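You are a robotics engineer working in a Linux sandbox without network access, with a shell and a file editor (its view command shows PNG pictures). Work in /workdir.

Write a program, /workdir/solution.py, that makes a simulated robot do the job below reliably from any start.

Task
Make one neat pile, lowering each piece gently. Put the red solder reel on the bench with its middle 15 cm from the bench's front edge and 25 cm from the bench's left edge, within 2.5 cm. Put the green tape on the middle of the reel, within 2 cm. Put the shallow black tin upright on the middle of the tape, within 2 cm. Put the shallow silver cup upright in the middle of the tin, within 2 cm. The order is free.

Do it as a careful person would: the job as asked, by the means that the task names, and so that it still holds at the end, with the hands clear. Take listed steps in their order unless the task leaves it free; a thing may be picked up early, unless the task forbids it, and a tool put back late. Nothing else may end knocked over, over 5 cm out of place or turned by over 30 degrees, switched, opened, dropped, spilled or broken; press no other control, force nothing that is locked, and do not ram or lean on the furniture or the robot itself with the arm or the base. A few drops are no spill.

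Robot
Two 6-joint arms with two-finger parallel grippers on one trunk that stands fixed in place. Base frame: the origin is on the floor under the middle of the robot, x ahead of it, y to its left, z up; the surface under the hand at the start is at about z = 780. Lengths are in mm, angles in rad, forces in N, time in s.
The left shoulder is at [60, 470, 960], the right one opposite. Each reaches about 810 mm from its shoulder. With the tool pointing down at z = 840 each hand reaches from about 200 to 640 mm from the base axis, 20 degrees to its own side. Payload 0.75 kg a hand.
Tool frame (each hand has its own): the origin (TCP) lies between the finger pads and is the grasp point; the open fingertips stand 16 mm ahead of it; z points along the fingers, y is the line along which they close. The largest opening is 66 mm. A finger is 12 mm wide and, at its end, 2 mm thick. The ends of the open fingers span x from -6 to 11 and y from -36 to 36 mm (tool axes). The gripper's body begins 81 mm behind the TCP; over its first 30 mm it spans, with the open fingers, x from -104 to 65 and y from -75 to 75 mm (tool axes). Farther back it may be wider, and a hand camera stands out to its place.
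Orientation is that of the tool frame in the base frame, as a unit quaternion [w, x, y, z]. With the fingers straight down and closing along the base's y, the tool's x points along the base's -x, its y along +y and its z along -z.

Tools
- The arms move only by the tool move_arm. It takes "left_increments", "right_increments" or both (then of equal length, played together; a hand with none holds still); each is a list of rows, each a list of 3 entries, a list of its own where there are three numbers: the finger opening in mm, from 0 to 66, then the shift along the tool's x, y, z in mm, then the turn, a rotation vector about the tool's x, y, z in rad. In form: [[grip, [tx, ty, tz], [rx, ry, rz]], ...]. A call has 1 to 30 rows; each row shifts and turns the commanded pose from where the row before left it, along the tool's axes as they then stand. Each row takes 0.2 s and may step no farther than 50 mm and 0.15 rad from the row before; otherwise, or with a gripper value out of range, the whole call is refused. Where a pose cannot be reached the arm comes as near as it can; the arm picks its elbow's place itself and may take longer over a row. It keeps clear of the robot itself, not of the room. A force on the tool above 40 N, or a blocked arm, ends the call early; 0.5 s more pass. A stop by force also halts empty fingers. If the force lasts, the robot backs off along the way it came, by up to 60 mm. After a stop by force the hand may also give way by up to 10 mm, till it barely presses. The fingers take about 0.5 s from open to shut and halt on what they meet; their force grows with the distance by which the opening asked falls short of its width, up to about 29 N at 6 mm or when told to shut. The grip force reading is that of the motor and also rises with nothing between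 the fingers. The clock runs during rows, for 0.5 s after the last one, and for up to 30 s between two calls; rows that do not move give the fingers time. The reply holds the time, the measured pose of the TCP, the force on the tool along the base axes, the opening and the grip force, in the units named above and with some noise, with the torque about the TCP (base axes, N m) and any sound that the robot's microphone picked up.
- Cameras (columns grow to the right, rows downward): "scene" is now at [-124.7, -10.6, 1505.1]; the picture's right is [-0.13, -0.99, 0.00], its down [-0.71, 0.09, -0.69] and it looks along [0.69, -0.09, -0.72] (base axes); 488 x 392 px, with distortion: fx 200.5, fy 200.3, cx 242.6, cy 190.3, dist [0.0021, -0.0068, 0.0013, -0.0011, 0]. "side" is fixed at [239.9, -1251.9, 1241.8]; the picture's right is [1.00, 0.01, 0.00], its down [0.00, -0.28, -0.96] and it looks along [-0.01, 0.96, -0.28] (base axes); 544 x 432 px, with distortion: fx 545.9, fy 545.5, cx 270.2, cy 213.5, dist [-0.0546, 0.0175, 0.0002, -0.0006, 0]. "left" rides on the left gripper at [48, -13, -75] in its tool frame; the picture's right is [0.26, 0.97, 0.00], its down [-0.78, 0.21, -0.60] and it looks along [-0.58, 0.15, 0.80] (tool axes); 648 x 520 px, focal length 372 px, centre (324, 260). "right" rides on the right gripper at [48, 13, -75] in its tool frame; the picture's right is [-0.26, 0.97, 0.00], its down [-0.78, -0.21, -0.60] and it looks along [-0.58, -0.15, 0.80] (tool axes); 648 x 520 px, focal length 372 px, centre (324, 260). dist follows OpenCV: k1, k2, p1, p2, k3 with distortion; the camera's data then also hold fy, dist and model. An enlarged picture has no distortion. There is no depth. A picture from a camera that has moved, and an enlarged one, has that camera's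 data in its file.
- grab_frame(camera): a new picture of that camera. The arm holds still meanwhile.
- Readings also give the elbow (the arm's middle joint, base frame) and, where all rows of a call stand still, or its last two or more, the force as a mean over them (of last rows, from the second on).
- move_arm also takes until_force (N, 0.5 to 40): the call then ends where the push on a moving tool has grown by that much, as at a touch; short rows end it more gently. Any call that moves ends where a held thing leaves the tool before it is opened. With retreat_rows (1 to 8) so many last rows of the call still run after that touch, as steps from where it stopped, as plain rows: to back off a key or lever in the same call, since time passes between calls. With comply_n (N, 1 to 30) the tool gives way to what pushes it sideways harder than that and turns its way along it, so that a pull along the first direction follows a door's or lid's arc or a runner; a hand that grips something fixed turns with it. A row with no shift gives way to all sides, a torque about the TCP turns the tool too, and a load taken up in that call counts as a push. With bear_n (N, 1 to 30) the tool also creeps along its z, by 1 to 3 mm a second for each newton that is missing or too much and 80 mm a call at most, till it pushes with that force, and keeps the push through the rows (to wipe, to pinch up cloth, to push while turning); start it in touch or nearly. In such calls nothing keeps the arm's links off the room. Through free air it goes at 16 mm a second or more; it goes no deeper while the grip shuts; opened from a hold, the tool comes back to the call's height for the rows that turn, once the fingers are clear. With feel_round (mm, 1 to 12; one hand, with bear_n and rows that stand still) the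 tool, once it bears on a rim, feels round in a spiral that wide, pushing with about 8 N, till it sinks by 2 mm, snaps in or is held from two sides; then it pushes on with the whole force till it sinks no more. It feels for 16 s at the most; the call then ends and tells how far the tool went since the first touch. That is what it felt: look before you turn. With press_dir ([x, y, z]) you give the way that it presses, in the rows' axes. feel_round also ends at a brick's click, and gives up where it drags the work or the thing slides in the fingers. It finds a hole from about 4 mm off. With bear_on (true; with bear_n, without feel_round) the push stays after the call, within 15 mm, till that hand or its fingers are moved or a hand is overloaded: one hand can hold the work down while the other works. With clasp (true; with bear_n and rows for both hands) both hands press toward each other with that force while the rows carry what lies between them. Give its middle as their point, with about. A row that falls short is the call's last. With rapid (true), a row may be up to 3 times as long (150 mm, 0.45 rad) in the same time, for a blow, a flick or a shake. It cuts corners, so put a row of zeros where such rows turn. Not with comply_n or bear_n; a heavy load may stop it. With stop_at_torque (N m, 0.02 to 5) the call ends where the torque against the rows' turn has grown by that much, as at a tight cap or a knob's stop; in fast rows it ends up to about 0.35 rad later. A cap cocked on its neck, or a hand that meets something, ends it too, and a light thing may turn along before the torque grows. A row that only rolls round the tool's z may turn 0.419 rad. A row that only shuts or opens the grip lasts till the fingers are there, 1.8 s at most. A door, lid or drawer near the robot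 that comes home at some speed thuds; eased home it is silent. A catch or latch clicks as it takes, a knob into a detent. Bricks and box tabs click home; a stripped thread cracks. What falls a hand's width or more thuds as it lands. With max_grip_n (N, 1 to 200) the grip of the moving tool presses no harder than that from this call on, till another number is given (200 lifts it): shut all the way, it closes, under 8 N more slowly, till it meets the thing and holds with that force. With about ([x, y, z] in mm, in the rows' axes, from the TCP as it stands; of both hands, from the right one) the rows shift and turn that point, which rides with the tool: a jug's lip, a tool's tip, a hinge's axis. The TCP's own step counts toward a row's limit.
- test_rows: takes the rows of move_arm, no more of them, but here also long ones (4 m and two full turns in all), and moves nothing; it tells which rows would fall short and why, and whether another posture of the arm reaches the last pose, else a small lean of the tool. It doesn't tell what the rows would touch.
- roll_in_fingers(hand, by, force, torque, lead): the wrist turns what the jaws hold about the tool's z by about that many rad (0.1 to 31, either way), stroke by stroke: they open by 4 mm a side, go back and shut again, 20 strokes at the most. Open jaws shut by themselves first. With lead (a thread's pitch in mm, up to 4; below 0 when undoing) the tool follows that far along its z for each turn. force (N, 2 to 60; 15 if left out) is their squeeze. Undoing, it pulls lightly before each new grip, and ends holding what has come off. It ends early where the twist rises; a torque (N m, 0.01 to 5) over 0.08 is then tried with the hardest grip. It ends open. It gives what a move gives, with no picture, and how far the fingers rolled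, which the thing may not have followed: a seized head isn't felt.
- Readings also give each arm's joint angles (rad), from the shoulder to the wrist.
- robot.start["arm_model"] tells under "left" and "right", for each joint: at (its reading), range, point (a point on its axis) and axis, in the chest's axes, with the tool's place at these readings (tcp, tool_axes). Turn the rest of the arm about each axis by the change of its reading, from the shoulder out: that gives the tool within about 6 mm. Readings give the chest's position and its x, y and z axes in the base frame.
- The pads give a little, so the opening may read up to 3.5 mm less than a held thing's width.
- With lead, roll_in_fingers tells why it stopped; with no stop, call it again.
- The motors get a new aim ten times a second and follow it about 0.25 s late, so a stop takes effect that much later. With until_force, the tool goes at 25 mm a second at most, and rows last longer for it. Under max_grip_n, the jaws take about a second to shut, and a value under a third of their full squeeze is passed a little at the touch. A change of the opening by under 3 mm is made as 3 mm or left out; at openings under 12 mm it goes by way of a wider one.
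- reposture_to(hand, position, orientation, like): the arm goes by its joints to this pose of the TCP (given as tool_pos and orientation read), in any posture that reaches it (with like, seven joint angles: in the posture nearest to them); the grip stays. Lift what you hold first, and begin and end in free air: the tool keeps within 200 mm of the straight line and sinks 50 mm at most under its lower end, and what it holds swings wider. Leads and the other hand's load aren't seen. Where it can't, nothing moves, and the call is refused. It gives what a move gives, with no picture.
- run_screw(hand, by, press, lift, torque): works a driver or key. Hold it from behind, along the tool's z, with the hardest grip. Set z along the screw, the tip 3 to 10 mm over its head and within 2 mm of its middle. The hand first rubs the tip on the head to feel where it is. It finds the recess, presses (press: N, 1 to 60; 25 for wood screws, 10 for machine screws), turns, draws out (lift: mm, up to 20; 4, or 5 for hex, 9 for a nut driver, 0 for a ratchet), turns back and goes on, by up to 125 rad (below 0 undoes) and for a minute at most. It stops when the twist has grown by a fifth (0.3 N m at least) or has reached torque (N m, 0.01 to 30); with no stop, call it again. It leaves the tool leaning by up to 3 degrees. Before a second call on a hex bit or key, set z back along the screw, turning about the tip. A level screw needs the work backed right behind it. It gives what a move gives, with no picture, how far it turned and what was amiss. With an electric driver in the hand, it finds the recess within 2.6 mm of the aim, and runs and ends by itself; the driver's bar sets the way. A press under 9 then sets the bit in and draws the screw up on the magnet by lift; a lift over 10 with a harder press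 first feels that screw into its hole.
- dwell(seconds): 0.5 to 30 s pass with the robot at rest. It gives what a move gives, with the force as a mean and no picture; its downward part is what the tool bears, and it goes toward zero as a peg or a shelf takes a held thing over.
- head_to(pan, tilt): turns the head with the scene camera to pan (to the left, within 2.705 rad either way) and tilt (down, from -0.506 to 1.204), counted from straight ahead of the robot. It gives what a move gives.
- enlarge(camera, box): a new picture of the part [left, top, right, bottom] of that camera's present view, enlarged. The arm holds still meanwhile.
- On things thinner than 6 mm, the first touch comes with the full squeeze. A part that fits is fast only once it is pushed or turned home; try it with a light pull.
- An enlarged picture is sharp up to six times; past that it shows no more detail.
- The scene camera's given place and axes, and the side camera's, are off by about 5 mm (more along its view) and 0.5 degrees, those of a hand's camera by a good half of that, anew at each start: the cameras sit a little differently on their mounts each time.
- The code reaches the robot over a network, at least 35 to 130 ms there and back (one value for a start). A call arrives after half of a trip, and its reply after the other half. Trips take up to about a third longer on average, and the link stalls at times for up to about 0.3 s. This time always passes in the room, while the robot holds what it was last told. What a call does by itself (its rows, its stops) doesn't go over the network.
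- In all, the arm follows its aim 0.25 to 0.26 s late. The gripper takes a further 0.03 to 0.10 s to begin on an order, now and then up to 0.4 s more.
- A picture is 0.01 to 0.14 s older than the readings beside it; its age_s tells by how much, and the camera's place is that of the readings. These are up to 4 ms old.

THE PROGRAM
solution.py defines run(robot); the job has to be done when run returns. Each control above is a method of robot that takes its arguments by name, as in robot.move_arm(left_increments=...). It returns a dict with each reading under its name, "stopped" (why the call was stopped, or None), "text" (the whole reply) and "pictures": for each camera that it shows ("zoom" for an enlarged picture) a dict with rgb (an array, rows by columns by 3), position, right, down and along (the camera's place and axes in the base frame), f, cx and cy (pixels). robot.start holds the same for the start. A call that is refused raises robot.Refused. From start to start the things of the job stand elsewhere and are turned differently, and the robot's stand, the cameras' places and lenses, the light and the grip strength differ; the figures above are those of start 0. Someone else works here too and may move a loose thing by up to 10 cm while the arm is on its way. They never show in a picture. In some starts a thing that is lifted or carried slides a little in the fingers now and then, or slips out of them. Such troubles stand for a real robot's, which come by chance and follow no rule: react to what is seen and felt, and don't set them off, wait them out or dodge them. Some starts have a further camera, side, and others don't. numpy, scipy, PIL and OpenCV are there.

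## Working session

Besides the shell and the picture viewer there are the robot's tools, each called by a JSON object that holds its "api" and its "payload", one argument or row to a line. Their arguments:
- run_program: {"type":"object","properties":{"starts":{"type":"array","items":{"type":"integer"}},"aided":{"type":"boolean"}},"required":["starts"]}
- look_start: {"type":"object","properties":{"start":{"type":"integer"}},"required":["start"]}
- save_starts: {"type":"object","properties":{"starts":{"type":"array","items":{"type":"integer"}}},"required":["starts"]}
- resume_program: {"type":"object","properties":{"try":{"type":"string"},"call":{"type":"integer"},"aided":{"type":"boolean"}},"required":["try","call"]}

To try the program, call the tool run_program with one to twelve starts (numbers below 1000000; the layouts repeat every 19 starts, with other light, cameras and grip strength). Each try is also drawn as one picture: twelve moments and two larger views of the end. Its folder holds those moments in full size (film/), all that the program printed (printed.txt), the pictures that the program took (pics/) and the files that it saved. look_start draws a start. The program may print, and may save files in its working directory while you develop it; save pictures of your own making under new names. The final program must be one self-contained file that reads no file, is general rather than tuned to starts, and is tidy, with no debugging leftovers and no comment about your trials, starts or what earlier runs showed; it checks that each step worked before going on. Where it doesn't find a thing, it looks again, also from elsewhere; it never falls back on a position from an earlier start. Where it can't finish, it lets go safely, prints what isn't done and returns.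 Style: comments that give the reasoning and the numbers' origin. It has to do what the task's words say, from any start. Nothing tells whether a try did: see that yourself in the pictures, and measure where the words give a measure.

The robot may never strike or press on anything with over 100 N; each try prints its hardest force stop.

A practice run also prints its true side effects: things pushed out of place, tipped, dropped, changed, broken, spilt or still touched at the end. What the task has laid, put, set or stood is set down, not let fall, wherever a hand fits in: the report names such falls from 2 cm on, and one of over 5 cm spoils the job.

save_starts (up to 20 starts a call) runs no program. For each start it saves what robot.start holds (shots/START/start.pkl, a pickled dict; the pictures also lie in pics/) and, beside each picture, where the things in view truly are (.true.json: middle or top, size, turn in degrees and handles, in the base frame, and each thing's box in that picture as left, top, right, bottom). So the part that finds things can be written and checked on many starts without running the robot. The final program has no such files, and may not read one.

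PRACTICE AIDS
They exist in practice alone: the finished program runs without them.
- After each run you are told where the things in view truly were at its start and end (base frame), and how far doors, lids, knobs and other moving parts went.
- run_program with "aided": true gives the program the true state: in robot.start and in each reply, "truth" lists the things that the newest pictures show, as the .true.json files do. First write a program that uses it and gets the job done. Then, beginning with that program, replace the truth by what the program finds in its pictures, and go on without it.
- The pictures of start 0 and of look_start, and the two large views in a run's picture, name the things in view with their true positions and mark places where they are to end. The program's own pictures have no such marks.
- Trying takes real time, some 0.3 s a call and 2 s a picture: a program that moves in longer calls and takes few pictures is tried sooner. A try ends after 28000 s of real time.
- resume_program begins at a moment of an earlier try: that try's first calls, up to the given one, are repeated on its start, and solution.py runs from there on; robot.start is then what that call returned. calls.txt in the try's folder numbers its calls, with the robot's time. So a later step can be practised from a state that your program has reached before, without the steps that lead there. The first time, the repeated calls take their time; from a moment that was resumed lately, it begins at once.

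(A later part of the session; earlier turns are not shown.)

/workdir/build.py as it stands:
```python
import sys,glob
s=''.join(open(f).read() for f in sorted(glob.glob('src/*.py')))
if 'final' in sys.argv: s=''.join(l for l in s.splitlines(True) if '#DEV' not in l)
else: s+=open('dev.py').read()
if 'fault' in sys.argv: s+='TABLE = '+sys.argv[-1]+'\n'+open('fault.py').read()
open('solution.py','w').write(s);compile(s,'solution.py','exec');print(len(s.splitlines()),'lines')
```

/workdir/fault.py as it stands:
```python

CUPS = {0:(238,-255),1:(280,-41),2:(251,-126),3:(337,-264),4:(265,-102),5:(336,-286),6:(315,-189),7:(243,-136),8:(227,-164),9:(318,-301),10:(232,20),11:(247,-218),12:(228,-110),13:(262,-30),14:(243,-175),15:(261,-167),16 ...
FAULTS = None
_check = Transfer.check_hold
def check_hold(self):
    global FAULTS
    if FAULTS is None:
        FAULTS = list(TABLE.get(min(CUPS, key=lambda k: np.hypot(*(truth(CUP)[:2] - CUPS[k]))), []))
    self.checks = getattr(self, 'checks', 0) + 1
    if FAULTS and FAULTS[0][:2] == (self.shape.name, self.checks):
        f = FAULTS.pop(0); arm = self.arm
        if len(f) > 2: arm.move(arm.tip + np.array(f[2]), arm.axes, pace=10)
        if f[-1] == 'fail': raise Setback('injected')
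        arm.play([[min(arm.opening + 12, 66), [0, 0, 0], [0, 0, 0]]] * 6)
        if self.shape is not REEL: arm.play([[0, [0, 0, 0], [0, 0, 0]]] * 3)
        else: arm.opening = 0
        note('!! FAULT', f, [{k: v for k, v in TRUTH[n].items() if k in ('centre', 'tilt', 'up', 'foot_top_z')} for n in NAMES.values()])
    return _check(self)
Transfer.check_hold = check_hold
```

```bash
cd /workdir && cat src/3_arm.py src/4_head.py
```

```text
# ---------------------------------------------------------------- arms

JOINTS = [0, 1, 3, 4, 5, 6]  # the readings also list a third joint, which is fixed
FULL_OPENING = 66.0
TIP = np.array([2.5, 0.0, 16.0])  # the middle of the fingertips in the tool frame
WRIST = np.array([-2.5, 0.0, -216.0])  # from the fingertips, by the arm model
# A finger as measured in the hand pictures, with y counted outward from its pad: four edges
# that show well, and the corners of two convex parts that cover it.
FINGER_EDGES = np.array([[(7.7, 0, 16.2), (-2, -0.2, 15.7)], [(7.7, 0, 16.2), (15.5, 4.2, -24)],
                         [(-2, -0.2, 15.7), (-14, 3, -19)], [(7.7, 1.7, 16.2), (16, 18, -24)]])
FINGER_PARTS = (np.array([(8, -0.5, 17), (8, 2, 17), (-2.5, -0.5, 16.5), (-2.5, 2, 16.5),
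                          (19.5, 5, -40), (20, 25, -40), (-22, 4, -40), (-28, 5, -60)]),
                np.array([(19.5, 5, -40), (20, 25, -40), (34, 5, -52), (34, 25, -52),
                          (-22, 4, -40), (-28, 5, -60), (20, 5, -66), (20, 30, -66)]))


def both_fingers(points, opening):
    return [(points + [0, opening / 2, 0]) * [1, side, 1] for side in (-1, 1)]


def hand_axes(heading, lean=0.0):
    """Fingers down, the camera looking toward heading and the fingertips leant that way."""
    return turn(heading * UP) @ np.diag([-1.0, 1.0, -1.0]) @ turn([0, -lean, 0])


class Arm:
    """An arm with its hand and camera.

    Places are in the arm's own frame: that of its readings, with the hand's true slant put
    in. It is up to 2 cm off the head camera's frame, by a shift that changes slowly with posture.
    """

    def __init__(self, robot, side):
        self.robot, self.side = robot, side
        model, chest = robot.start["arm_model"][side], np.array(robot.start["chest position"])
        self.model = (np.array(model["at"])[JOINTS], unit(np.array(model["axis"])[JOINTS]),
                      np.array(model["point"])[JOINTS] + chest, np.array(model["tcp"]) + chest,
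                      turn(rotvec(np.transpose(model["tool_axes"]))))
        self.shoulder = self.model[2][1]
        self.joints = self.model[0]
        self.read(robot.start)
        self.aim, self.grip = (self.tcp, self.read_axes), FULL_OPENING
        # Friction leaves each joint behind its aim by sag + drag * its way of moving.
        # These are typical values from the readings; every free move corrects them.
        self.sag = np.array([0, -5, 0, 0, -1, 0]) * 1e-3
        self.usual_drag = np.array([2.5, 17, 9, 2.5, 5, 4]) * 1e-3
        self.drag = self.usual_drag.copy()
        self.slant = np.eye(3)      # true against read axes, as seen along the arm
        self.mount = np.zeros(3)    # the camera's true against its given place, tool frame

    def read(self, reply):
        w, x, y, z = reply[self.side + "_orientation"]
        self.read_axes = Rotation.from_quat([x, y, z, w]).as_matrix()
        self.tcp = np.array(reply[self.side + "_tool_pos"], float)
        self.opening = reply[self.side + "_width"]
        self.joints = self.joints_for(self.tcp, self.read_axes, self.joints)

    def pose_at(self, joints):
        """The TCP's place and axes at these joint angles, and the Jacobian."""
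        zeros, axes, points, tcp, tool = self.model
        spin, shift, lines = np.eye(3), np.zeros(3), []
        for axis, point, angle in zip(axes, points, joints - zeros):
            lines.append((spin @ axis, spin @ point + shift))
            own = turn(axis * angle)
            spin, shift = spin @ own, shift + spin @ (point - own @ point)
        tcp = spin @ tcp + shift
        return tcp, spin @ tool, np.array([[*np.cross(a, tcp - p), *a] for a, p in lines]).T

    def joints_for(self, tcp, axes, joints):
        weights = np.array([1, 1, 1, 200, 200, 200])  # a turn counts by the hand's length
        for _ in range(30):
            now, now_axes, jacobian = self.pose_at(joints)
            miss = weights * np.concatenate([tcp - now, rotvec(axes @ now_axes.T)])
            if np.abs(miss).max() < 0.01:
                break
            jacobian *= weights[:, None]
            step = np.linalg.solve(jacobian.T @ jacobian + np.eye(6), jacobian.T @ miss)
            joints = joints + step / max(1, np.abs(step).max() / 0.3)
        return joints

    def heading(self, point):
        x, y, _ = point - self.shoulder
        return np.arctan2(y, x)

    def levelling(self, point):
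        """The turn from read to true axes for a hand at this point."""
        along_arm = turn(self.heading(point) * UP)
        return along_arm @ self.slant @ along_arm.T

    @property
    def axes(self):
        return self.levelling(self.tcp) @ self.read_axes

    @property
    def tip(self):
        return self.tcp + self.axes @ TIP

    def overreach(self, tip, axes):
        """How far the wrist would be beyond 592 mm; the arm is straight at 606."""
        return np.linalg.norm(tip + axes @ WRIST - self.shoulder) - 592

    def move(self, tip, axes, opening=None, pace=28.0, free=True):
        """Takes the fingertips to a pose along a straight line, at most pace mm a row.

        Each joint is aimed ahead by what its friction will keep back. free says that nothing
        is touched, so that what is missed in the end tells about that friction.
        """
        tip = tip - max(self.overreach(tip, axes), 0) * unit(tip + axes @ WRIST - self.shoulder)
        tcp = tip - axes @ TIP
        shift, twist = tcp - self.tcp, rotvec(self.levelling(tcp).T @ axes @ self.read_axes.T)
        # Starting and stopping softly makes the middle rows 1.5 times the mean.
        count = int(1.5 * max(np.linalg.norm(shift) / pace, np.linalg.norm(twist) / 0.1)) + 1
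        path = [self.joints]
        for s in np.arange(1, count + 1) / count:
            s = s * s * (3 - 2 * s)
            path.append(self.joints_for(self.tcp + s * shift, turn(s * twist) @ self.read_axes,
                                        path[-1]))
        ways = np.clip(np.diff(path, axis=0) * count / 7e-4, -1, 1)  # readings show 0.7 mrad
        self.grip = self.grip if opening is None else opening
        self.send(path + self.sag + self.drag * np.vstack([ways[:1], ways]))
        if free:
            miss = (path[-1] - self.joints) * (ways[-1] * (path[-1] - path[0]) >= 0)
            miss = np.clip(miss, -0.02, 0.02)  # more than this is no friction
            self.sag = self.sag + 0.55 * miss
            self.drag = np.clip(self.drag + 0.25 * miss * ways[-1],
                                0.5 * self.usual_drag, 1.7 * self.usual_drag)

    def send(self, aims):
        """Runs through these joint angles, and rests for a row."""
        rows = []
        for joints in aims:
            tcp, axes, _ = self.pose_at(joints)
            shift, twist = tcp - self.aim[0], rotvec(self.aim[1].T @ axes)
            parts = int(max(np.linalg.norm(shift) / 48, np.linalg.norm(twist) / 0.145)) + 1
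            rows += [[self.grip, ((shift / parts) @ self.aim[1] @ turn(twist * i / parts)).tolist(),
                      (twist / parts).tolist()] for i in range(parts)]
            self.aim = (tcp, axes)
        self.play(rows + [[self.grip, [0, 0, 0], [0, 0, 0]]])

    def play(self, rows):
        for first in range(0, len(rows), 30):
            reply = self.robot.move_arm(**{self.side + "_increments": rows[first:first + 30]})
            self.read(reply)
            if reply["stopped"]:
                self.aim = (self.tcp, self.read_axes)
                raise Setback(f"the {self.side} arm stopped: {reply['stopped']}")

    def settle(self, tip, axes, within, pace):
        """Moves, and makes up for what is missed, unless the hand is held back."""
        sag = self.sag
        for attempt in range(4):
            self.move(tip, axes, pace=pace)
            miss = self.tip - tip
            if np.linalg.norm(miss) < within:
                break
            # Stiff joints give in after a try or two. Something under the hand does not.
            if (attempt and miss[2] > within + 5) or (
                    attempt == 3 and np.linalg.norm(miss) > within + 5):
                self.sag = sag
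                raise Setback(f"the {self.side} hand is held back")
        note('  settle', attempt, self.tip - tip)  #DEV

    def can_pass(self, tips, axes):
        """Whether the robot's own body leaves room for the hand at these places in turn."""
        rows, (tcp, now) = [], self.aim
        for tip in tips:
            step = tip - axes @ TIP - tcp
            rows.append([self.grip, (step @ now).tolist(), rotvec(now.T @ axes).tolist()])
            tcp, now = tcp + step, axes
        return "short" not in self.robot.test_rows(**{self.side + "_increments": rows})["text"]

        """Moves the fingers alone, with the joints' aims eased so that they press on nothing."""
        self.send([self.joints + self.sag])
        self.grip = opening
        self.play([[opening, [0, 0, 0], [0, 0, 0]]] * 3)

    def to_hand(self, spot):
        return spot._replace(top=(spot.top - self.tcp) @ self.axes, axis=spot.axis @ self.axes)

    def from_hand(self, spot):
        return spot._replace(top=self.tcp + self.axes @ spot.top, axis=self.axes @ spot.axis)

    def snap(self):
        """A picture from the hand, with its camera's pose in the tool frame."""
        view = View(self.robot.grab_frame(camera=self.side)["pictures"][self.side])
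        view.position = (view.position - self.tcp) @ self.read_axes + self.mount
        view.axes = self.read_axes.T @ view.axes
        return view

    def look(self):
        """A picture from the hand in the arm's frame, with the fingers left out."""
        view = self.snap()
        for part in FINGER_PARTS:
            for finger in both_fingers(part, self.opening):
                view.hide(finger)
        view.position, view.axes = self.tcp + self.axes @ view.position, self.axes @ view.axes
        return view

    def calibrate(self, views):
        """Finds where the camera sits, from the open fingers before changing backgrounds."""
        share = np.linspace(0.05, 0.95, 30)[:, None]
        ends = np.concatenate(both_fingers(FINGER_EDGES, FULL_OPENING))
        points = ends[:, :1] + share * (ends[:, 1:] - ends[:, :1])
        dx, dy = unit(np.diff(views[0].project(ends), axis=1)).transpose(2, 0, 1)
        doubled = np.stack([dy * dy - dx * dx, -2 * dx * dy], axis=-1)

        def misfit(shifts, field):
            pixels = views[0].project(points - shifts[..., None, None, :])
            return -(sample(field, pixels) * doubled).mean(axis=(-1, -2, -3))

        coarse, fine = (np.mean([edge_field(view.rgb, blur) for view in views], axis=0)
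                        for blur in (1.5, 0.7))
        grid = np.mgrid[-9:9.1, -9:9.1, -9:9.1].reshape(3, -1).T  # three times the stated error
        first = grid[np.argmin(misfit(grid, coarse))]
        near = first + grid / 6
        self.mount = self.mount + near[np.argmin(misfit(near, fine))]

    def level_by(self, view, spot):
        """Learns the hand's slant from a piece that stands level, and rights view and piece."""
        fix, along_arm = swing(spot.axis, UP), turn(self.heading(self.tcp) * UP)
        self.slant = along_arm.T @ fix @ along_arm @ self.slant
        view.turn_about(self.tcp, fix)
        return Spot(spot.shape, self.tcp + fix @ (spot.top - self.tcp))


# ---------------------------------------------------------------- the bench, seen from the head

WORK_AREA = np.array([380.0, -60.0, BENCH_Z])  # the middle of what the two hands reach
# Wide views as a middle and a half width: the work area, its right, its left and its back.
WIDE_VIEWS = [(WORK_AREA + [x, y, 0], half)
              for x, y, half in ((0, 0, 420), (0, -260, 300), (0, 220, 300), (170, 0, 420))]
CLUTTER_HEIGHT = 35.0  # the sponge, the highest of the other things within reach


class Bench:
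    """What the head camera has seen: the pieces, what each rests on, and the other things."""

    def __init__(self, robot):
        self.robot = robot
        robot.head_to(pan=-0.1, tilt=0.95)  # looks at the work area
        self.whole = View(robot.grab_frame(camera="scene")["pictures"]["scene"])
        self.spots, self.under, self.views, self.clutter = {}, {}, [], np.zeros((0, 3))

    def view(self, point, half):
        """An enlarged picture reaching half mm to each side of a point, one for each survey."""
        middle, limits = self.whole.project(point), np.array(self.whole.rgb.shape[1::-1])
        for earlier, size, view in self.views:
            if size == half and np.abs(earlier - middle).max() < 10:
                return view
        span = np.minimum(half * self.whole.scale(point) * np.array([1, 0.8]), limits / 2)
        inside = np.clip(middle, span, limits - span)
        box = [int(edge) for edge in (*(inside - span), *(inside + span))]
        view = View(self.robot.enlarge(camera="scene", box=box)["pictures"]["zoom"])
        self.views.append((middle, half, view))
        return view

    def look_closely(self, guess, found, reach, loose_z, loose_tilt):
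        """Fits a piece in a close view, leaving out the pieces found so far."""
        # Of a cup in the tin only the top hides anything.
        others = [spot._replace(shape=CUP._replace(height=0))
                  if (spot.shape, guess.shape) == (CUP, TIN) else spot for spot in found]
        return find(self.view(guess.top, 150).without(others), guess, reach, loose_z, loose_tilt)

    def sightings(self, shape, found):
        """Tries ever less likely places for a piece; gives the piece or None for each."""
        last = self.spots.get(shape)
        if last:
            yield self.look_closely(last, found, 20, 5, 0.02)
        for middle, half in WIDE_VIEWS:
            poses = [resting(shape, middle, BENCH_Z + height) for height in (0, 40)]
            for guess in search(self.view(middle, half), poses, (200, half)):
                yield self.look_closely(guess, found, 12, 10, 0.02)
            if last and any(np.linalg.norm(other.foot - last.top) < 22 for other in found):
                yield last  # a wider piece stands on it and hides it
            if last:
                yield self.look_closely(resting(shape, last.top, BENCH_Z + 20), found, 70, 12, 0.45)
                last = None

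    def locate(self, shape, found):
        spot = next(filter(None, self.sightings(shape, found)), None)
        # A level piece in the open scores 0.6 or more. With less it may well be leaning.
        if spot and spot.fit < 0.62 and all(apart(spot.top, other.top) > 40 for other in found):
            leaning = self.look_closely(spot, found, 15, 10, 0.4)
            if leaning and leaning.fit > spot.fit + 0.05:
                return leaning
        return spot

    def survey(self):
        """Finds the pieces anew, from the top of the pile down. The hands must be parked."""
        self.views, found = [], []
        for shape in PILE[::-1]:
            found += filter(None, [self.locate(shape, found)])
        self.spots, self.under = {}, {}
        # Heights are seen to about a centimetre; in doubt the pieces are in the pile's order.
        for spot in sorted(found, key=lambda spot: spot.foot[2] + 8 * PILE.index(spot.shape)):
            self.enter(spot)
            note('survey', spot.shape.name, self.spots[spot.shape].top, 'dz', round(spot.top[2] - self.spots[spot.shape].top[2]), 'tilt', tilt(spot), 'fit', spot.fit, 'on', self.under[spot.shape] and self.under[spot.shape].name, 'true', truth(spot.shape))  #DEV
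        self.map_clutter()

    def enter(self, spot):
        """Notes a piece and what it rests on.

        A picture gives the line of sight far better than the distance along it, so a level
        piece is moved along that line till it stands on its support.
        """
        shape, sight = spot.shape, spot.top - self.whole.position
        for support in sorted(self.spots.values(), key=lambda other: -other.top[2]) + [None]:
            rise = (seat(support, shape) if support else BENCH_Z) - spot.foot[2]
            top = spot.top + sight * rise / sight[2]
            if support is None or (abs(rise) < 20 and apart(top, support.top) < support.shape.outer):
                self.spots[shape] = spot if spot.leans else Spot(shape, top, UP, spot.fit)
                self.under[shape] = support and support.shape
                return

    def loose_pieces(self):
        """All pieces but a cup that sits in the tin, which can only go where the tin goes."""
        return [spot for spot in self.spots.values()
                if spot.leans or (spot.shape, self.under[spot.shape]) != (CUP, TIN)]

    def on_top_of(self, piece):
        """The highest piece that stands or leans on this one, or else that one itself."""
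        for spot in self.loose_pieces():
            overlaps = apart(spot.top, piece.top) < spot.shape.outer + piece.shape.outer
            if spot.top[2] > piece.top[2] and (
                    overlaps if spot.leans else self.under[spot.shape] is piece.shape):
                return self.on_top_of(spot)
        return piece

    def way_out(self, piece):
        """The sideways step that takes a piece 12 mm clear of higher ones, before it is lifted."""
        steps = [max(spot.shape.outer + piece.shape.outer + 12 - apart(piece.top, spot.top), 0)
                 * unit((piece.top - spot.top) * [1, 1, 0])
                 for spot in self.loose_pieces() if spot.top[2] > piece.top[2] + 3]
        return max(steps, key=np.linalg.norm, default=np.zeros(3))

    def map_clutter(self):
        """Lists the points of the bench that are too bright or too coloured to be its mat."""
        view = self.view(*WIDE_VIEWS[0]).without(self.spots.values(), margin=4)
        grid = WORK_AREA + np.mgrid[-200:260:3, -450:450:3, 0:1].reshape(3, -1).T
        grid = grid[view.shows(grid)]
        colours = sample(view.rgb, view.project(grid))
        self.clutter = grid[colours.max(axis=1) > 1.7 * np.median(colours) + 10]

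    def room(self, points, shape):
        """How far each point is, seen from above, from what reaches up to it, but one piece."""
        room = cKDTree(self.clutter[:, :2]).query(points[:, :2])[0]
        room[points[:, 2] > BENCH_Z + CLUTTER_HEIGHT] = np.inf
        for spot in self.spots.values():
            if spot.shape is not shape:
                gap = apart(points, spot.top) - spot.shape.outer
                room = np.where(points[:, 2] < spot.top[2] + 3, np.minimum(room, gap), room)
        return room

    def clear_level(self, start, end, shape):
        """The lowest level at which a piece and the fingers on it pass along a straight way."""
        way = np.linspace(start, end, 60) * [1, 1, 0]
        for level in np.arange(BENCH_Z, BENCH_Z + 120, 2):
            if self.room(way + level * UP, shape).min() > shape.outer + 25:
                break
        return level
```

```bash
cd /workdir && cat src/5_job.py
```

```text
# ---------------------------------------------------------------- moving one piece

class Hold(NamedTuple):
    """How a piece is taken."""
    radius: float   # from its axis to the middle between the fingers
    depth: float    # of the fingertips under its top
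    opening: float  # on the way in
    release: float  # on the way out


# Only the reel is narrow enough to be taken across; the others are taken by their wall.
# The cup is held high, since the tin leaves no room for a finger round it.
HOLDS = {REEL: Hold(0, 17, 66, 66), TAPE: Hold(24, 14, 34, 28),
         TIN: Hold(35.9, 15, 26, 20), CUP: Hold(29.8, 10, 26, 12)}
CARRY_GAP = 15.0  # under a carried piece: the arm strays up to a centimetre from its line


class Transfer:
    """Takes one piece from where the head saw it to a target, with one hand.

    swivel turns the hand off its arm's heading for the grasp, lean tips it outward for reach,
    and side tells which way along the tool's y a piece held by its wall lies.
    """

    def __init__(self, bench, arm, piece, target, support, swivel, lean, side):
        self.bench, self.arm, self.piece = bench, arm, piece
        self.target, self.support, self.swivel, self.side = target, support, swivel, side
        self.shape, self.hold = piece.shape, HOLDS[piece.shape]
        self.start_axes = hand_axes(arm.heading(piece.top) + swivel, lean)
        self.end_axes = hand_axes(arm.heading(target.top), lean)
        self.offset = np.zeros(3)  # from the head camera's frame to the arm's
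        self.held = None           # the piece in the fingers, in the tool frame
        self.unloaded_sag = arm.sag

        tip, axes = self.grasp(piece, self.start_axes)
        # The fingers' outer corners, at their tips and 40 mm further up.
        corners = np.array([(x * wide, y * (self.hold.opening / 2 + thick), -up)
                            for wide, thick, up in ((10, 4, 0), (24, 25, 40))
                            for x in (-1, 1) for y in (-1, 1)])
        cramped = max(0, 15 - bench.room(tip + corners @ axes.T, self.shape).min())
        beyond = max(arm.overreach(tip, axes), arm.overreach(target.top, self.end_axes))
        self.reaches = beyond < -9  # the frames differ by about that much
        # In a nearly straight arm, the joints' friction reads as a force that can stop it.
        stretched = max(beyond + 30, 0)
        # A hand's camera looks across to one side, and sees more of a piece held on that side.
        blind = self.hold.radius > 0 and side != np.sign(arm.shoulder[1])
        low = piece.top[2] - tip[2]  # a leaning piece is best taken by its high side
        self.cost = 20 * lean + 3 * abs(swivel) + cramped + 5 * blind + (stretched + low) / 2

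    def grasp(self, spot, axes, height=None):
        """The hand's pose on a piece at this spot, or with its tips at a height over that.

        axes are those that the hand would have if the piece were level.
        """
        axes = swing(UP, spot.axis) @ axes
        height = -self.hold.depth if height is None else height
        return spot.top - self.side * self.hold.radius * axes[:, 1] + height * spot.axis, axes

    def is_clear(self):
        """Whether the robot's deck leaves room for the grasp, with the frames' error to spare."""
        tip, axes = self.grasp(self.piece, self.start_axes)
        return self.arm.can_pass([tip - 100 * axes[:, 2], tip - [18, 0, 10]], axes)

    def sight(self, spot, reach, loose_z, loose_tilt):
        """A piece as the empty hand sees it."""
        view = self.arm.look()
        seen = find(view, spot, reach, loose_z, loose_tilt)
        if seen is None:
            raise Setback(f"the {spot.shape.name} is not where it was seen")
        note('  sight', spot.shape.name, seen.top - spot.top, 'tilt', tilt(seen), 'fit', seen.fit)  #DEV
        if spot.leans:
            return seen
        return self.arm.level_by(view, seen) if loose_tilt > 0.02 else seen._replace(axis=UP)

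    def approach(self, piece, level_axes):
        """Brings the hand 35 mm over a piece that the head has seen; returns it as seen there."""
        # From back along the fingers and a little nearer, all of the piece is in the picture.
        _, axes = self.grasp(piece, level_axes)
        self.arm.move(piece.top + axes @ [20, 0, -90], axes, self.hold.opening)
        spot = self.sight(piece, 45, 8, 0.07)
        tip, axes = self.grasp(spot, level_axes, 0)
        self.arm.move(tip - 35 * axes[:, 2], axes)
        return self.sight(spot, 12, 4, 0.03)

    def pick(self):
        """Comes down on the piece with a look at each height, since it may be moved meanwhile."""
        arm, axes = self.arm, self.start_axes
        spot = self.approach(self.piece, axes)
        arm.settle(*self.grasp(spot, axes, 8), 2.5, pace=12)
        spot = self.sight(spot, 6, 2, 0.01)
        if apart(arm.tip, self.grasp(spot, axes, 8)[0]) > 1.8:
            arm.settle(*self.grasp(spot, axes, 8), 1.8, pace=12)
        arm.settle(*self.grasp(spot, axes), 2.5, pace=5)
        spot = self.sight(spot, 6, 2, 0.01)
        self.offset, self.unloaded_sag = spot.top - self.piece.top, arm.sag
        note('  at grasp', arm.to_hand(spot).top, 'offset', self.offset)  #DEV
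        arm.set_grip(0)
        self.held = arm.to_hand(spot)
        self.held.top[1] = self.side * self.hold.radius  # shutting draws the piece there
        note('  shut', arm.opening, self.held.top)  #DEV
        if not self.holds:
            raise Setback(f"the fingers did not get the {self.shape.name}")
        aside = self.bench.way_out(self.piece)
        tip = arm.tip + aside
        if aside.any():
            arm.settle(tip + 3 * UP, arm.axes, 5, pace=5)
        arm.settle(tip + 16 * UP, arm.axes, 5, pace=8)
        self.check_hold()
        if self.depth < 0.55 * self.hold.depth:
            raise Setback(f"the {self.shape.name} has slid too far in the fingers")

    @property
    def holds(self):
        """Empty fingers read 0, a thin wall 2 to 4, and a thicker thing nearly its width."""
        width = self.shape.outer - self.shape.inner if self.hold.radius else 2 * self.shape.outer
        return self.held is not None and max(width - 8, 0.7) < self.arm.opening < width + 8

    @property
    def depth(self):
        return (self.held.top - TIP) @ self.held.axis

    @property
    def foot(self):
        return self.arm.from_hand(self.held).foot

    def check_hold(self):
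        """Sees how the piece sits in the fingers now. Returns the picture, without that piece."""
        view, spot = self.arm.look(), self.arm.from_hand(self.held)
        seen = self.holds and (find(view, spot, 8, 4, 0.09) or find(view, spot, 12, 6, 0.25))
        if not seen:
            raise Setback(f"the {self.shape.name} has slipped")
        self.held = self.arm.to_hand(seen)
        note('  held', self.held.top, self.held.axis * 57.3, self.arm.opening, 'fit', seen.fit, 'true', truth(self.shape))  #DEV
        return view.without([seen])

    def pose_for(self, foot, axes=None):
        """The hand's pose, near these axes, that has the held piece level with its foot there."""
        axes = self.end_axes if axes is None else axes
        axes = swing(axes @ self.held.axis, UP) @ axes
        return foot - axes @ (self.held.foot - TIP), axes

    def carry(self, end):
        """Takes the piece to over a point of the head's frame, no higher than need be.

        It stays low for as long as the way is free, so that a slip would do no harm.
        """
        way = np.linspace(self.foot - self.offset, end, 20)
        levels = np.array([self.bench.clear_level(*leg, self.shape) for leg in zip(way, way[1:])])
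        rise = np.argmax(levels == levels.max())
        level = self.foot[2] - self.offset[2] - CARRY_GAP
        for first, last in ((0, rise), (rise, len(levels))):
            if first == last:
                continue
            needed = levels[first:last].max()
            start, stop = (np.append(way[i, :2], max(level, needed) + CARRY_GAP) + self.offset
                           for i in (first, last))
            if needed > level + 5:
                self.arm.move(*self.pose_for(start, self.arm.axes), pace=15)
            self.arm.move(*self.pose_for(stop), pace=20)
            level = max(level, needed)

    def lower(self, foot, start, end):
        """Lowers the piece in small steps from one height over a point to another.

        The force reading is mostly friction, so a touch is told by the hand staying behind:
        5 mm of that press with about 5 N. Returns the height of a touch, or None.
        """
        for aim in np.arange(start, end - 7, -2.5):
            self.arm.move(*self.pose_for(foot + aim * UP), pace=3, free=False)
            height = self.foot[2] - foot[2]
            self.shape is CUP and self.arm.look()  #DEV
            note('  lower', aim, self.foot - foot, 'true', truth(self.shape))  #DEV
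            if height < end + 1:
                return None
            if height > aim + 5:
                return height
        return None

    def set_down(self, foot, doubt):
        """Lowers the piece till it is borne, at a level that is known within doubt."""
        self.arm.settle(*self.pose_for(foot + doubt * UP), 2.5, pace=8)
        touch = self.lower(foot, doubt - 2.5, -doubt - 6)
        if touch is None or touch > doubt + 6:
            raise Setback(f"the {self.shape.name} did not come down on its place")

    def set_in(self, tin, view):
        """Lowers the cup into the tin, where it has only 2 mm of play."""
        for _ in range(5):
            # From close above, the tin's near rim shows beside the cup.
            tin = (find(view, tin, 7, 1, 0.005) or tin)._replace(axis=UP)
            note('  miss', tin.top - self.foot, tin.fit, 'true', truth(TIN) - truth(CUP))  #DEV
            if apart(self.foot, tin.top) < 1.2 and self.foot[2] < tin.top[2] + 8:
                break
            self.arm.settle(*self.pose_for(tin.top + 5 * UP), 1.0, pace=6)
            view = self.check_hold()
        # A fingertip between cup and tin wedges there, or shoves the tin as it opens. So the
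        # tips stop at the tin's rim, and the cup slides the last few mm inside the tin.
        foot = resting(CUP, tin.top, seat(tin, CUP)).foot
        end = max(self.depth + tin.top[2] - foot[2] - CUP.height + 0.5, -3)
        self.lower(foot, end + 7.5, end)

    def let_go(self):
        """Opens, and rises only a little till it is seen that the piece stays behind."""
        arm, opening = self.arm, self.hold.release
        arm.sag, tip, axes = self.unloaded_sag, arm.tip, arm.axes
        for _ in range(3):
            arm.set_grip(opening)
            arm.move(tip + 14 * UP, axes, pace=5, free=False)
            if arm.tip[2] < tip[2] + 8:
                arm.move(tip + 20 * UP, axes, pace=5)
            view, spot = arm.look(), arm.from_hand(self.held)
            along, left = (find(view, spot.shifted(-drop * UP), 6, 1, 0.03)
                           for drop in (0, arm.tip[2] - tip[2] + 2))
            note('  let go', arm.opening, arm.tip - tip, along and along.fit, left and left.fit, 'true', truth(self.shape))  #DEV
            if not along or (left and left.fit > along.fit):
                break
            arm.move(tip, axes, pace=3, free=False)
            opening = min(opening + 10, FULL_OPENING)
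        self.held = None
        arm.move(tip + 40 * UP, axes, pace=10)

    def run(self):
        arm, support = self.arm, self.support
        if support:
            # The held piece will hide its support, so that is looked at first, and from the
            # posture of setting down: the arm's errors are then the same both times.
            seen, slant = self.approach(support, self.end_axes), arm.slant
            self.pick()
            self.offset, arm.slant = seen.top - support.top, slant
        else:
            self.pick()
        self.carry(self.target.foot)
        view = self.check_hold()
        if support and support.shape is TIN:
            self.set_in(seen, view)
        else:  # the bench's level is only carried over from the grasp
            self.set_down(self.target.foot + self.offset, doubt=5 if support else 10)
        self.let_go()
        self.bench.spots[self.shape] = self.target

    def give_up(self, free_place):
        """After a setback: sets what is still held down at a free place, and backs away."""
        arm = self.arm
        arm.set_grip(arm.grip)  # takes any push off, and gives emptied fingers time to shut
        if self.held is not None:
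            self.bench.spots[self.shape] = arm.from_hand(self.held).shifted(-self.offset)
        if self.holds:
            place, self.end_axes = free_place(self.bench.spots[self.shape]), arm.axes
            arm.move(arm.tip + 10 * UP, arm.axes, pace=8)
            self.carry(place.foot)
            self.lower(place.foot + self.offset, 15, -25)
            self.let_go()
            self.bench.spots[self.shape] = place
        else:
            self.held, arm.sag = None, self.unloaded_sag
            arm.move(arm.tip + 35 * self.piece.axis, arm.axes, pace=8)


# ---------------------------------------------------------------- the job

# Where the hands wait, beside the head camera's view of the work area.
PARKS = {"left": (np.array([330.0, 330.0, 1005.0]), hand_axes(-0.5)),
         "right": (np.array([330.0, -480.0, 1005.0]), hand_axes(0.0))}
ROUNDS = 24  # of looking and moving a piece; five do if nothing goes wrong


class Job:
    def __init__(self, robot):
        self.arms = [Arm(robot, "left"), Arm(robot, "right")]
        self.bench = Bench(robot)
        self.goal = None
        self.calibrated = []
        self.failed = []     # transfers that met a setback
        self.finished = []   # transfers that ran to their end

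    def park(self):
        """Takes both hands out of the way. The first time, their cameras are calibrated."""
        for arm in self.arms:
            tip, axes = PARKS[arm.side]
            if arm not in self.calibrated:
                views = [arm.snap()]
                for swivel in (0.4, 0.0):
                    arm.move(tip, turn(swivel * UP) @ axes, FULL_OPENING, pace=40)
                    views.append(arm.snap())
                arm.calibrate(views)
                self.calibrated.append(arm)
                note(arm.side, 'mount', arm.mount)  #DEV
            elif np.linalg.norm(arm.tip - tip) > 40:
                tops = [spot.top[2] for spot in self.bench.spots.values()]
                rise = max(tops + [BENCH_Z + CLUTTER_HEIGHT]) + CARRY_GAP - arm.tip[2]
                if rise > 3:
                    arm.move(arm.tip + (rise + 10) * UP, arm.axes)
                arm.move(tip, axes, FULL_OPENING, pace=40)

    def nearer_arm(self, point):
        return min(self.arms, key=lambda arm: apart(arm.shoulder, point))

    def measure_left(self):
        """The left edge's distance from the work area, and the way to it.

        Against the wall it is the plainest line on that side. Two of three views have to agree.
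        """
        edges = [max(straight_edges(self.bench.view(*view), WORK_AREA, LEFT, 450, AHEAD),
                     key=lambda edge: edge.fit, default=None)
                 for view in (WIDE_VIEWS[0], WIDE_VIEWS[2], (WORK_AREA + [0, 120, 0], 350))]
        note('left', [e and (round(e.distance), round(e.fit, 2)) for e in edges])  #DEV
        edges = agreeing(list(filter(None, edges)))
        if len(edges) < 2:
            raise Setback("the bench's left edge is not in sight")
        return np.mean([edge.distance for edge in edges]), unit(sum(e.outward for e in edges))

    def front_edge(self, spot, front, hand_shift):
        """The front edge as a hand sees it beside a piece, measured from the work area; or None."""
        arm = self.nearer_arm(spot.top)
        ahead = -np.sign(arm.shoulder[1]) * LEFT
        arm.move(spot.top + hand_shift - 35 * ahead, hand_axes(ahead[1] * np.pi / 2), pace=40)
        view = arm.look()
        seen = find(view, spot, 50, 8, 0.07)
        seen = seen and arm.level_by(view, seen)
        self.park()
        if not seen:
            return None
        pieces = [other.shifted(seen.top - spot.top) for other in self.bench.spots.values()]
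        edges = straight_edges(view.without(pieces, margin=6), seen.foot, front, 330, ahead)
        # The first lines belong to the bench's rounded edge, the later ones to the robot.
        edge = max((edge for edge in edges if edge.distance < edges[0].distance + 12),
                   key=lambda edge: edge.fit, default=None)
        note('front', spot.shape.name, arm.side, edge and (round(edge.distance), round(edge.distance + spot.top @ front), round(edge.fit, 2)), 'true', truth(spot.shape)[0] - true_goal()[0] + 150)  #DEV
        return edge and edge._replace(distance=edge.distance + (spot.top - WORK_AREA) @ front)

    def measure_front(self, front):
        """How far the front edge lies from the work area along the direction front.

        The robot's own deck can hide that edge from the head. So a hand looks along it and
        measures from a piece, whose place the head knows. The edge is faint against the floor:
        three looks from different places have to agree.
        """
        nearest = sorted((spot for spot in self.bench.spots.values() if not spot.leans),
                         key=lambda spot: -spot.top @ front)[:2]
        marks = []
        for (height, spot), aside in zip(itertools.product((170, 140, 200, 155), nearest),
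                                         itertools.cycle((5, -15, -5))):
            # The edge shows best between the fingers. It is beyond the nearest piece's rim.
            guess = np.median([edge.distance for _, edge in marks]
                              or (nearest[0].top - WORK_AREA) @ front + 30)
            outward = guess + aside - (spot.top - WORK_AREA) @ front
            if edge := self.front_edge(spot, front, outward * front + height * UP):
                marks.append((spot, edge))
            if len(marks) >= 3:
                self.bench.survey()  # a piece that was moved meanwhile is no landmark
                marks = [(spot, edge) for spot, edge in marks if spot.shape in self.bench.spots
                         and apart(spot.top, self.bench.spots[spot.shape].top) < 3]
                edges = agreeing([edge for _, edge in marks])
                if len(edges) >= 3:
                    return np.mean([edge.distance for edge in edges])
        raise Setback("the bench's front edge is not in sight")

    def measure_goal(self):
        to_left, left = self.measure_left()
        front = np.cross(UP, left)
        to_front = self.measure_front(front)
        self.goal = WORK_AREA + (to_left - FROM_LEFT) * left + (to_front - FROM_FRONT) * front
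        note('goal', self.goal, left * 57.3, 'true', true_goal())  #DEV

    def seek_by_hand(self, shape):
        """Looks down on the work area from the hands, for a piece that the head cannot see."""
        for y in (60, 220, -100, -260, -420):
            point = np.array([300.0, y, BENCH_Z])
            arm = self.nearer_arm(point)
            arm.move(point + [-20, 0, 215], hand_axes(0.0), pace=40)
            view = arm.look().without(self.bench.spots.values(), margin=-10)
            guesses = search(view, [resting(shape, point + [40, 0, 0])], (170, 150), keep=2)
            spot = next(filter(None, (find(view, guess, 13, 10, 0.2) for guess in guesses)), None)
            self.park()
            if spot:
                self.bench.enter(spot)
                return
        raise Setback(f"the {shape.name} is nowhere in sight")

    def target(self, shape):
        """Where a piece is to stand, and the piece that is to bear it."""
        if shape is REEL:
            return resting(shape, self.goal), None
        support = self.bench.spots[PILE[PILE.index(shape) - 1]]
        return resting(shape, support.top, seat(support, shape)), support

    def in_place(self, shape):
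        """Whether a piece stands as asked, given that those under it do."""
        spot = self.bench.spots.get(shape)
        if spot is None or spot.leans or (shape is CUP and spot.fit < 0.55):
            return False  # the cup is in plain view on top of the pile, so it has to fit well
        target, support = self.target(shape)
        # The task allows 25 and 20 mm, of which the measuring may take 8 and 4. Half of what is
        # left is asked for, unless that means undoing the pile or has been tried twice.
        limit = 17 if shape is REEL else 16
        tries = sum(transfer.shape is shape for transfer in self.finished)
        if shape not in self.bench.under.values() and tries < 2:
            limit /= 2
        return (self.bench.under[shape] is (support and support.shape)
                and apart(spot.top, target.top) < limit)

    def left_to_do(self):
        return list(itertools.dropwhile(self.in_place, PILE)) if self.goal is not None else PILE

    def free_place(self, piece):
        """The nearest place beside the goal where a piece is out of the way."""
        places = self.goal + np.mgrid[-90:41:10, -220:171:10, 0:1].reshape(3, -1).T
        room = np.minimum(self.bench.room(places, piece.shape), apart(places, self.goal) - 60)
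        lack = np.maximum(piece.shape.outer + 35 - room, 0)
        return resting(piece.shape, places[np.argmin(apart(places, piece.top) + 20 * lack)])

    def next_transfer(self, shape):
        """The best way to move this piece to its place, or first whatever is in its way."""
        if shape not in self.bench.spots:
            self.seek_by_hand(shape)
        piece, (target, support) = self.bench.spots[shape], self.target(shape)
        in_way = [spot for spot in self.bench.loose_pieces()
                  if PILE.index(spot.shape) > PILE.index(shape)
                  and apart(spot.top, target.top) < spot.shape.outer + shape.outer + 8
                  and spot.points([(spot.shape.outer, 0)])[..., 2].max() > target.foot[2] - 3]
        first = self.bench.on_top_of(in_way[0] if in_way else piece)
        if first is not piece:
            piece, target, support = first, self.free_place(first), None
        ways = [Transfer(self.bench, arm, piece, target, support, swivel, lean, side)
                for arm in self.arms for swivel in np.arange(-3, 4) * 0.4
                for lean in np.arange(6) * 0.1 for side in (-1, 1)]
        for way in ways:  # what has failed here is tried again only if it is much the best
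            way.cost += 2 * sum((way.shape, way.arm, way.swivel) == (old.shape, old.arm, old.swivel)
                                and apart(old.piece.top, piece.top) < 20 for old in self.failed)
        ways = sorted((way for way in ways if way.reaches), key=lambda way: way.cost)
        way = next((way for way in ways[:60] if way.is_clear()), None)
        if way is None:
            raise Setback(f"no hand can reach the {piece.shape.name}")
        note('MOVE', way.shape.name, way.arm.side, 'swivel', way.swivel, 'lean', round(np.arccos(min(1, -way.end_axes[2, 2])), 1), 'side', way.side, 'cost', way.cost, 'rank', ways.index(way), 'to', target.foot)  #DEV
        return way

    def carry_out(self, transfer):
        try:
            transfer.run()
            self.finished.append(transfer)
        except Setback as setback:
            print(f"Starting over with the {transfer.shape.name}: {setback}.")
            note('SETBACK', setback, 'true', truth(transfer.shape))  #DEV
            self.failed.append(transfer)
            for _ in range(3):
                with contextlib.suppress(Setback):  # the piece may slip on its way back, too
                    return transfer.give_up(self.free_place)
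            transfer.arm.set_grip(transfer.hold.release)

    def work(self):
        for rounds_left in reversed(range(ROUNDS)):
            try:
                self.park()
                self.bench.survey()
                if self.goal is None:
                    self.measure_goal()
                if not self.left_to_do():
                    print("The pile stands at its place.")
                    return
                if rounds_left:
                    self.carry_out(self.next_transfer(self.left_to_do()[0]))
            except Setback as setback:
                print(f"Looking again: {setback}.")
                note('SETBACK', setback)  #DEV
        print("Not done: the " + ", the ".join(shape.name for shape in self.left_to_do()) + ".")


def run(robot):
    Job(robot).work()
```

```bash
cd /workdir && python3 build.py && cat chk.py && ls runs
```

```text
1250 lines
import sys,glob,pickle,numpy as np,re
NAMES = {'reel': 'reel of solder wire', 'tape': 'insulating tape', 'tin': 'black parts tin', 'cup': 'tip cleaner cup'}
for run in sorted(glob.glob(f'runs/{sys.argv[1]}_*')):
    T={}
    for e in pickle.load(open(run+'/log.pkl','rb')):
        if e[0]=='call': T.update({t['name']:t for t in e[4].get('truth',[])})
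    N=open(run+'/notes.txt').read().splitlines()
    txt=''
    if T:
        P={k:np.array(T[v]['centre'],float) for k,v in NAMES.items()};y=np.radians(T[NAMES['reel']]['yaw'])
        P['reel'][:2]-=np.array([[np.cos(y),-np.sin(y)],[np.sin(y),np.cos(y)]])@[10.3,7.3]
        g=np.array(T['bench front strip']['top'][:2])+[35,520]
        txt=f"reel {np.round(P['reel'][:2]-g)} "+' '.join(f"{a} {np.linalg.norm(P[a][:2]-P[b][:2]):.0f}/{P[a][2]:.0f}" for a,b in (('tape','reel'),('tin','tape'),('cup','tin')))
    print(run[5:],txt,'moves',''.join(l.split()[2][:3]+l.split()[3][0].upper()+' ' for l in N if ' MOVE ' in l),'fronts',[l.split('] front ')[1].split(' ',2)[2].replace(' true','').split(', ')[0]+'|'+l.split()[-1] for l in N if '] front ' in l])
    for l in N:
        if 'SETBACK' in l or '!!' in l: print('    ',l[:160])
002_start0
003_start0
004_start1
004_start10
004_start13
004_start2
004_start4
004_start6
005_start1
006_start0
006_start2
006_start3
006_start4
006_start5
006_start6
006_start7
006_start8
007_start8
008_start11
008_start12
008_start2
008_start5
008_start8
008_start9
009_start14
009_start15
009_start16
009_start17
009_start18
009_start24
009_start28
009_start31
010_start19
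010_start20
010_start22
010_start23
010_start25
010_start26
```

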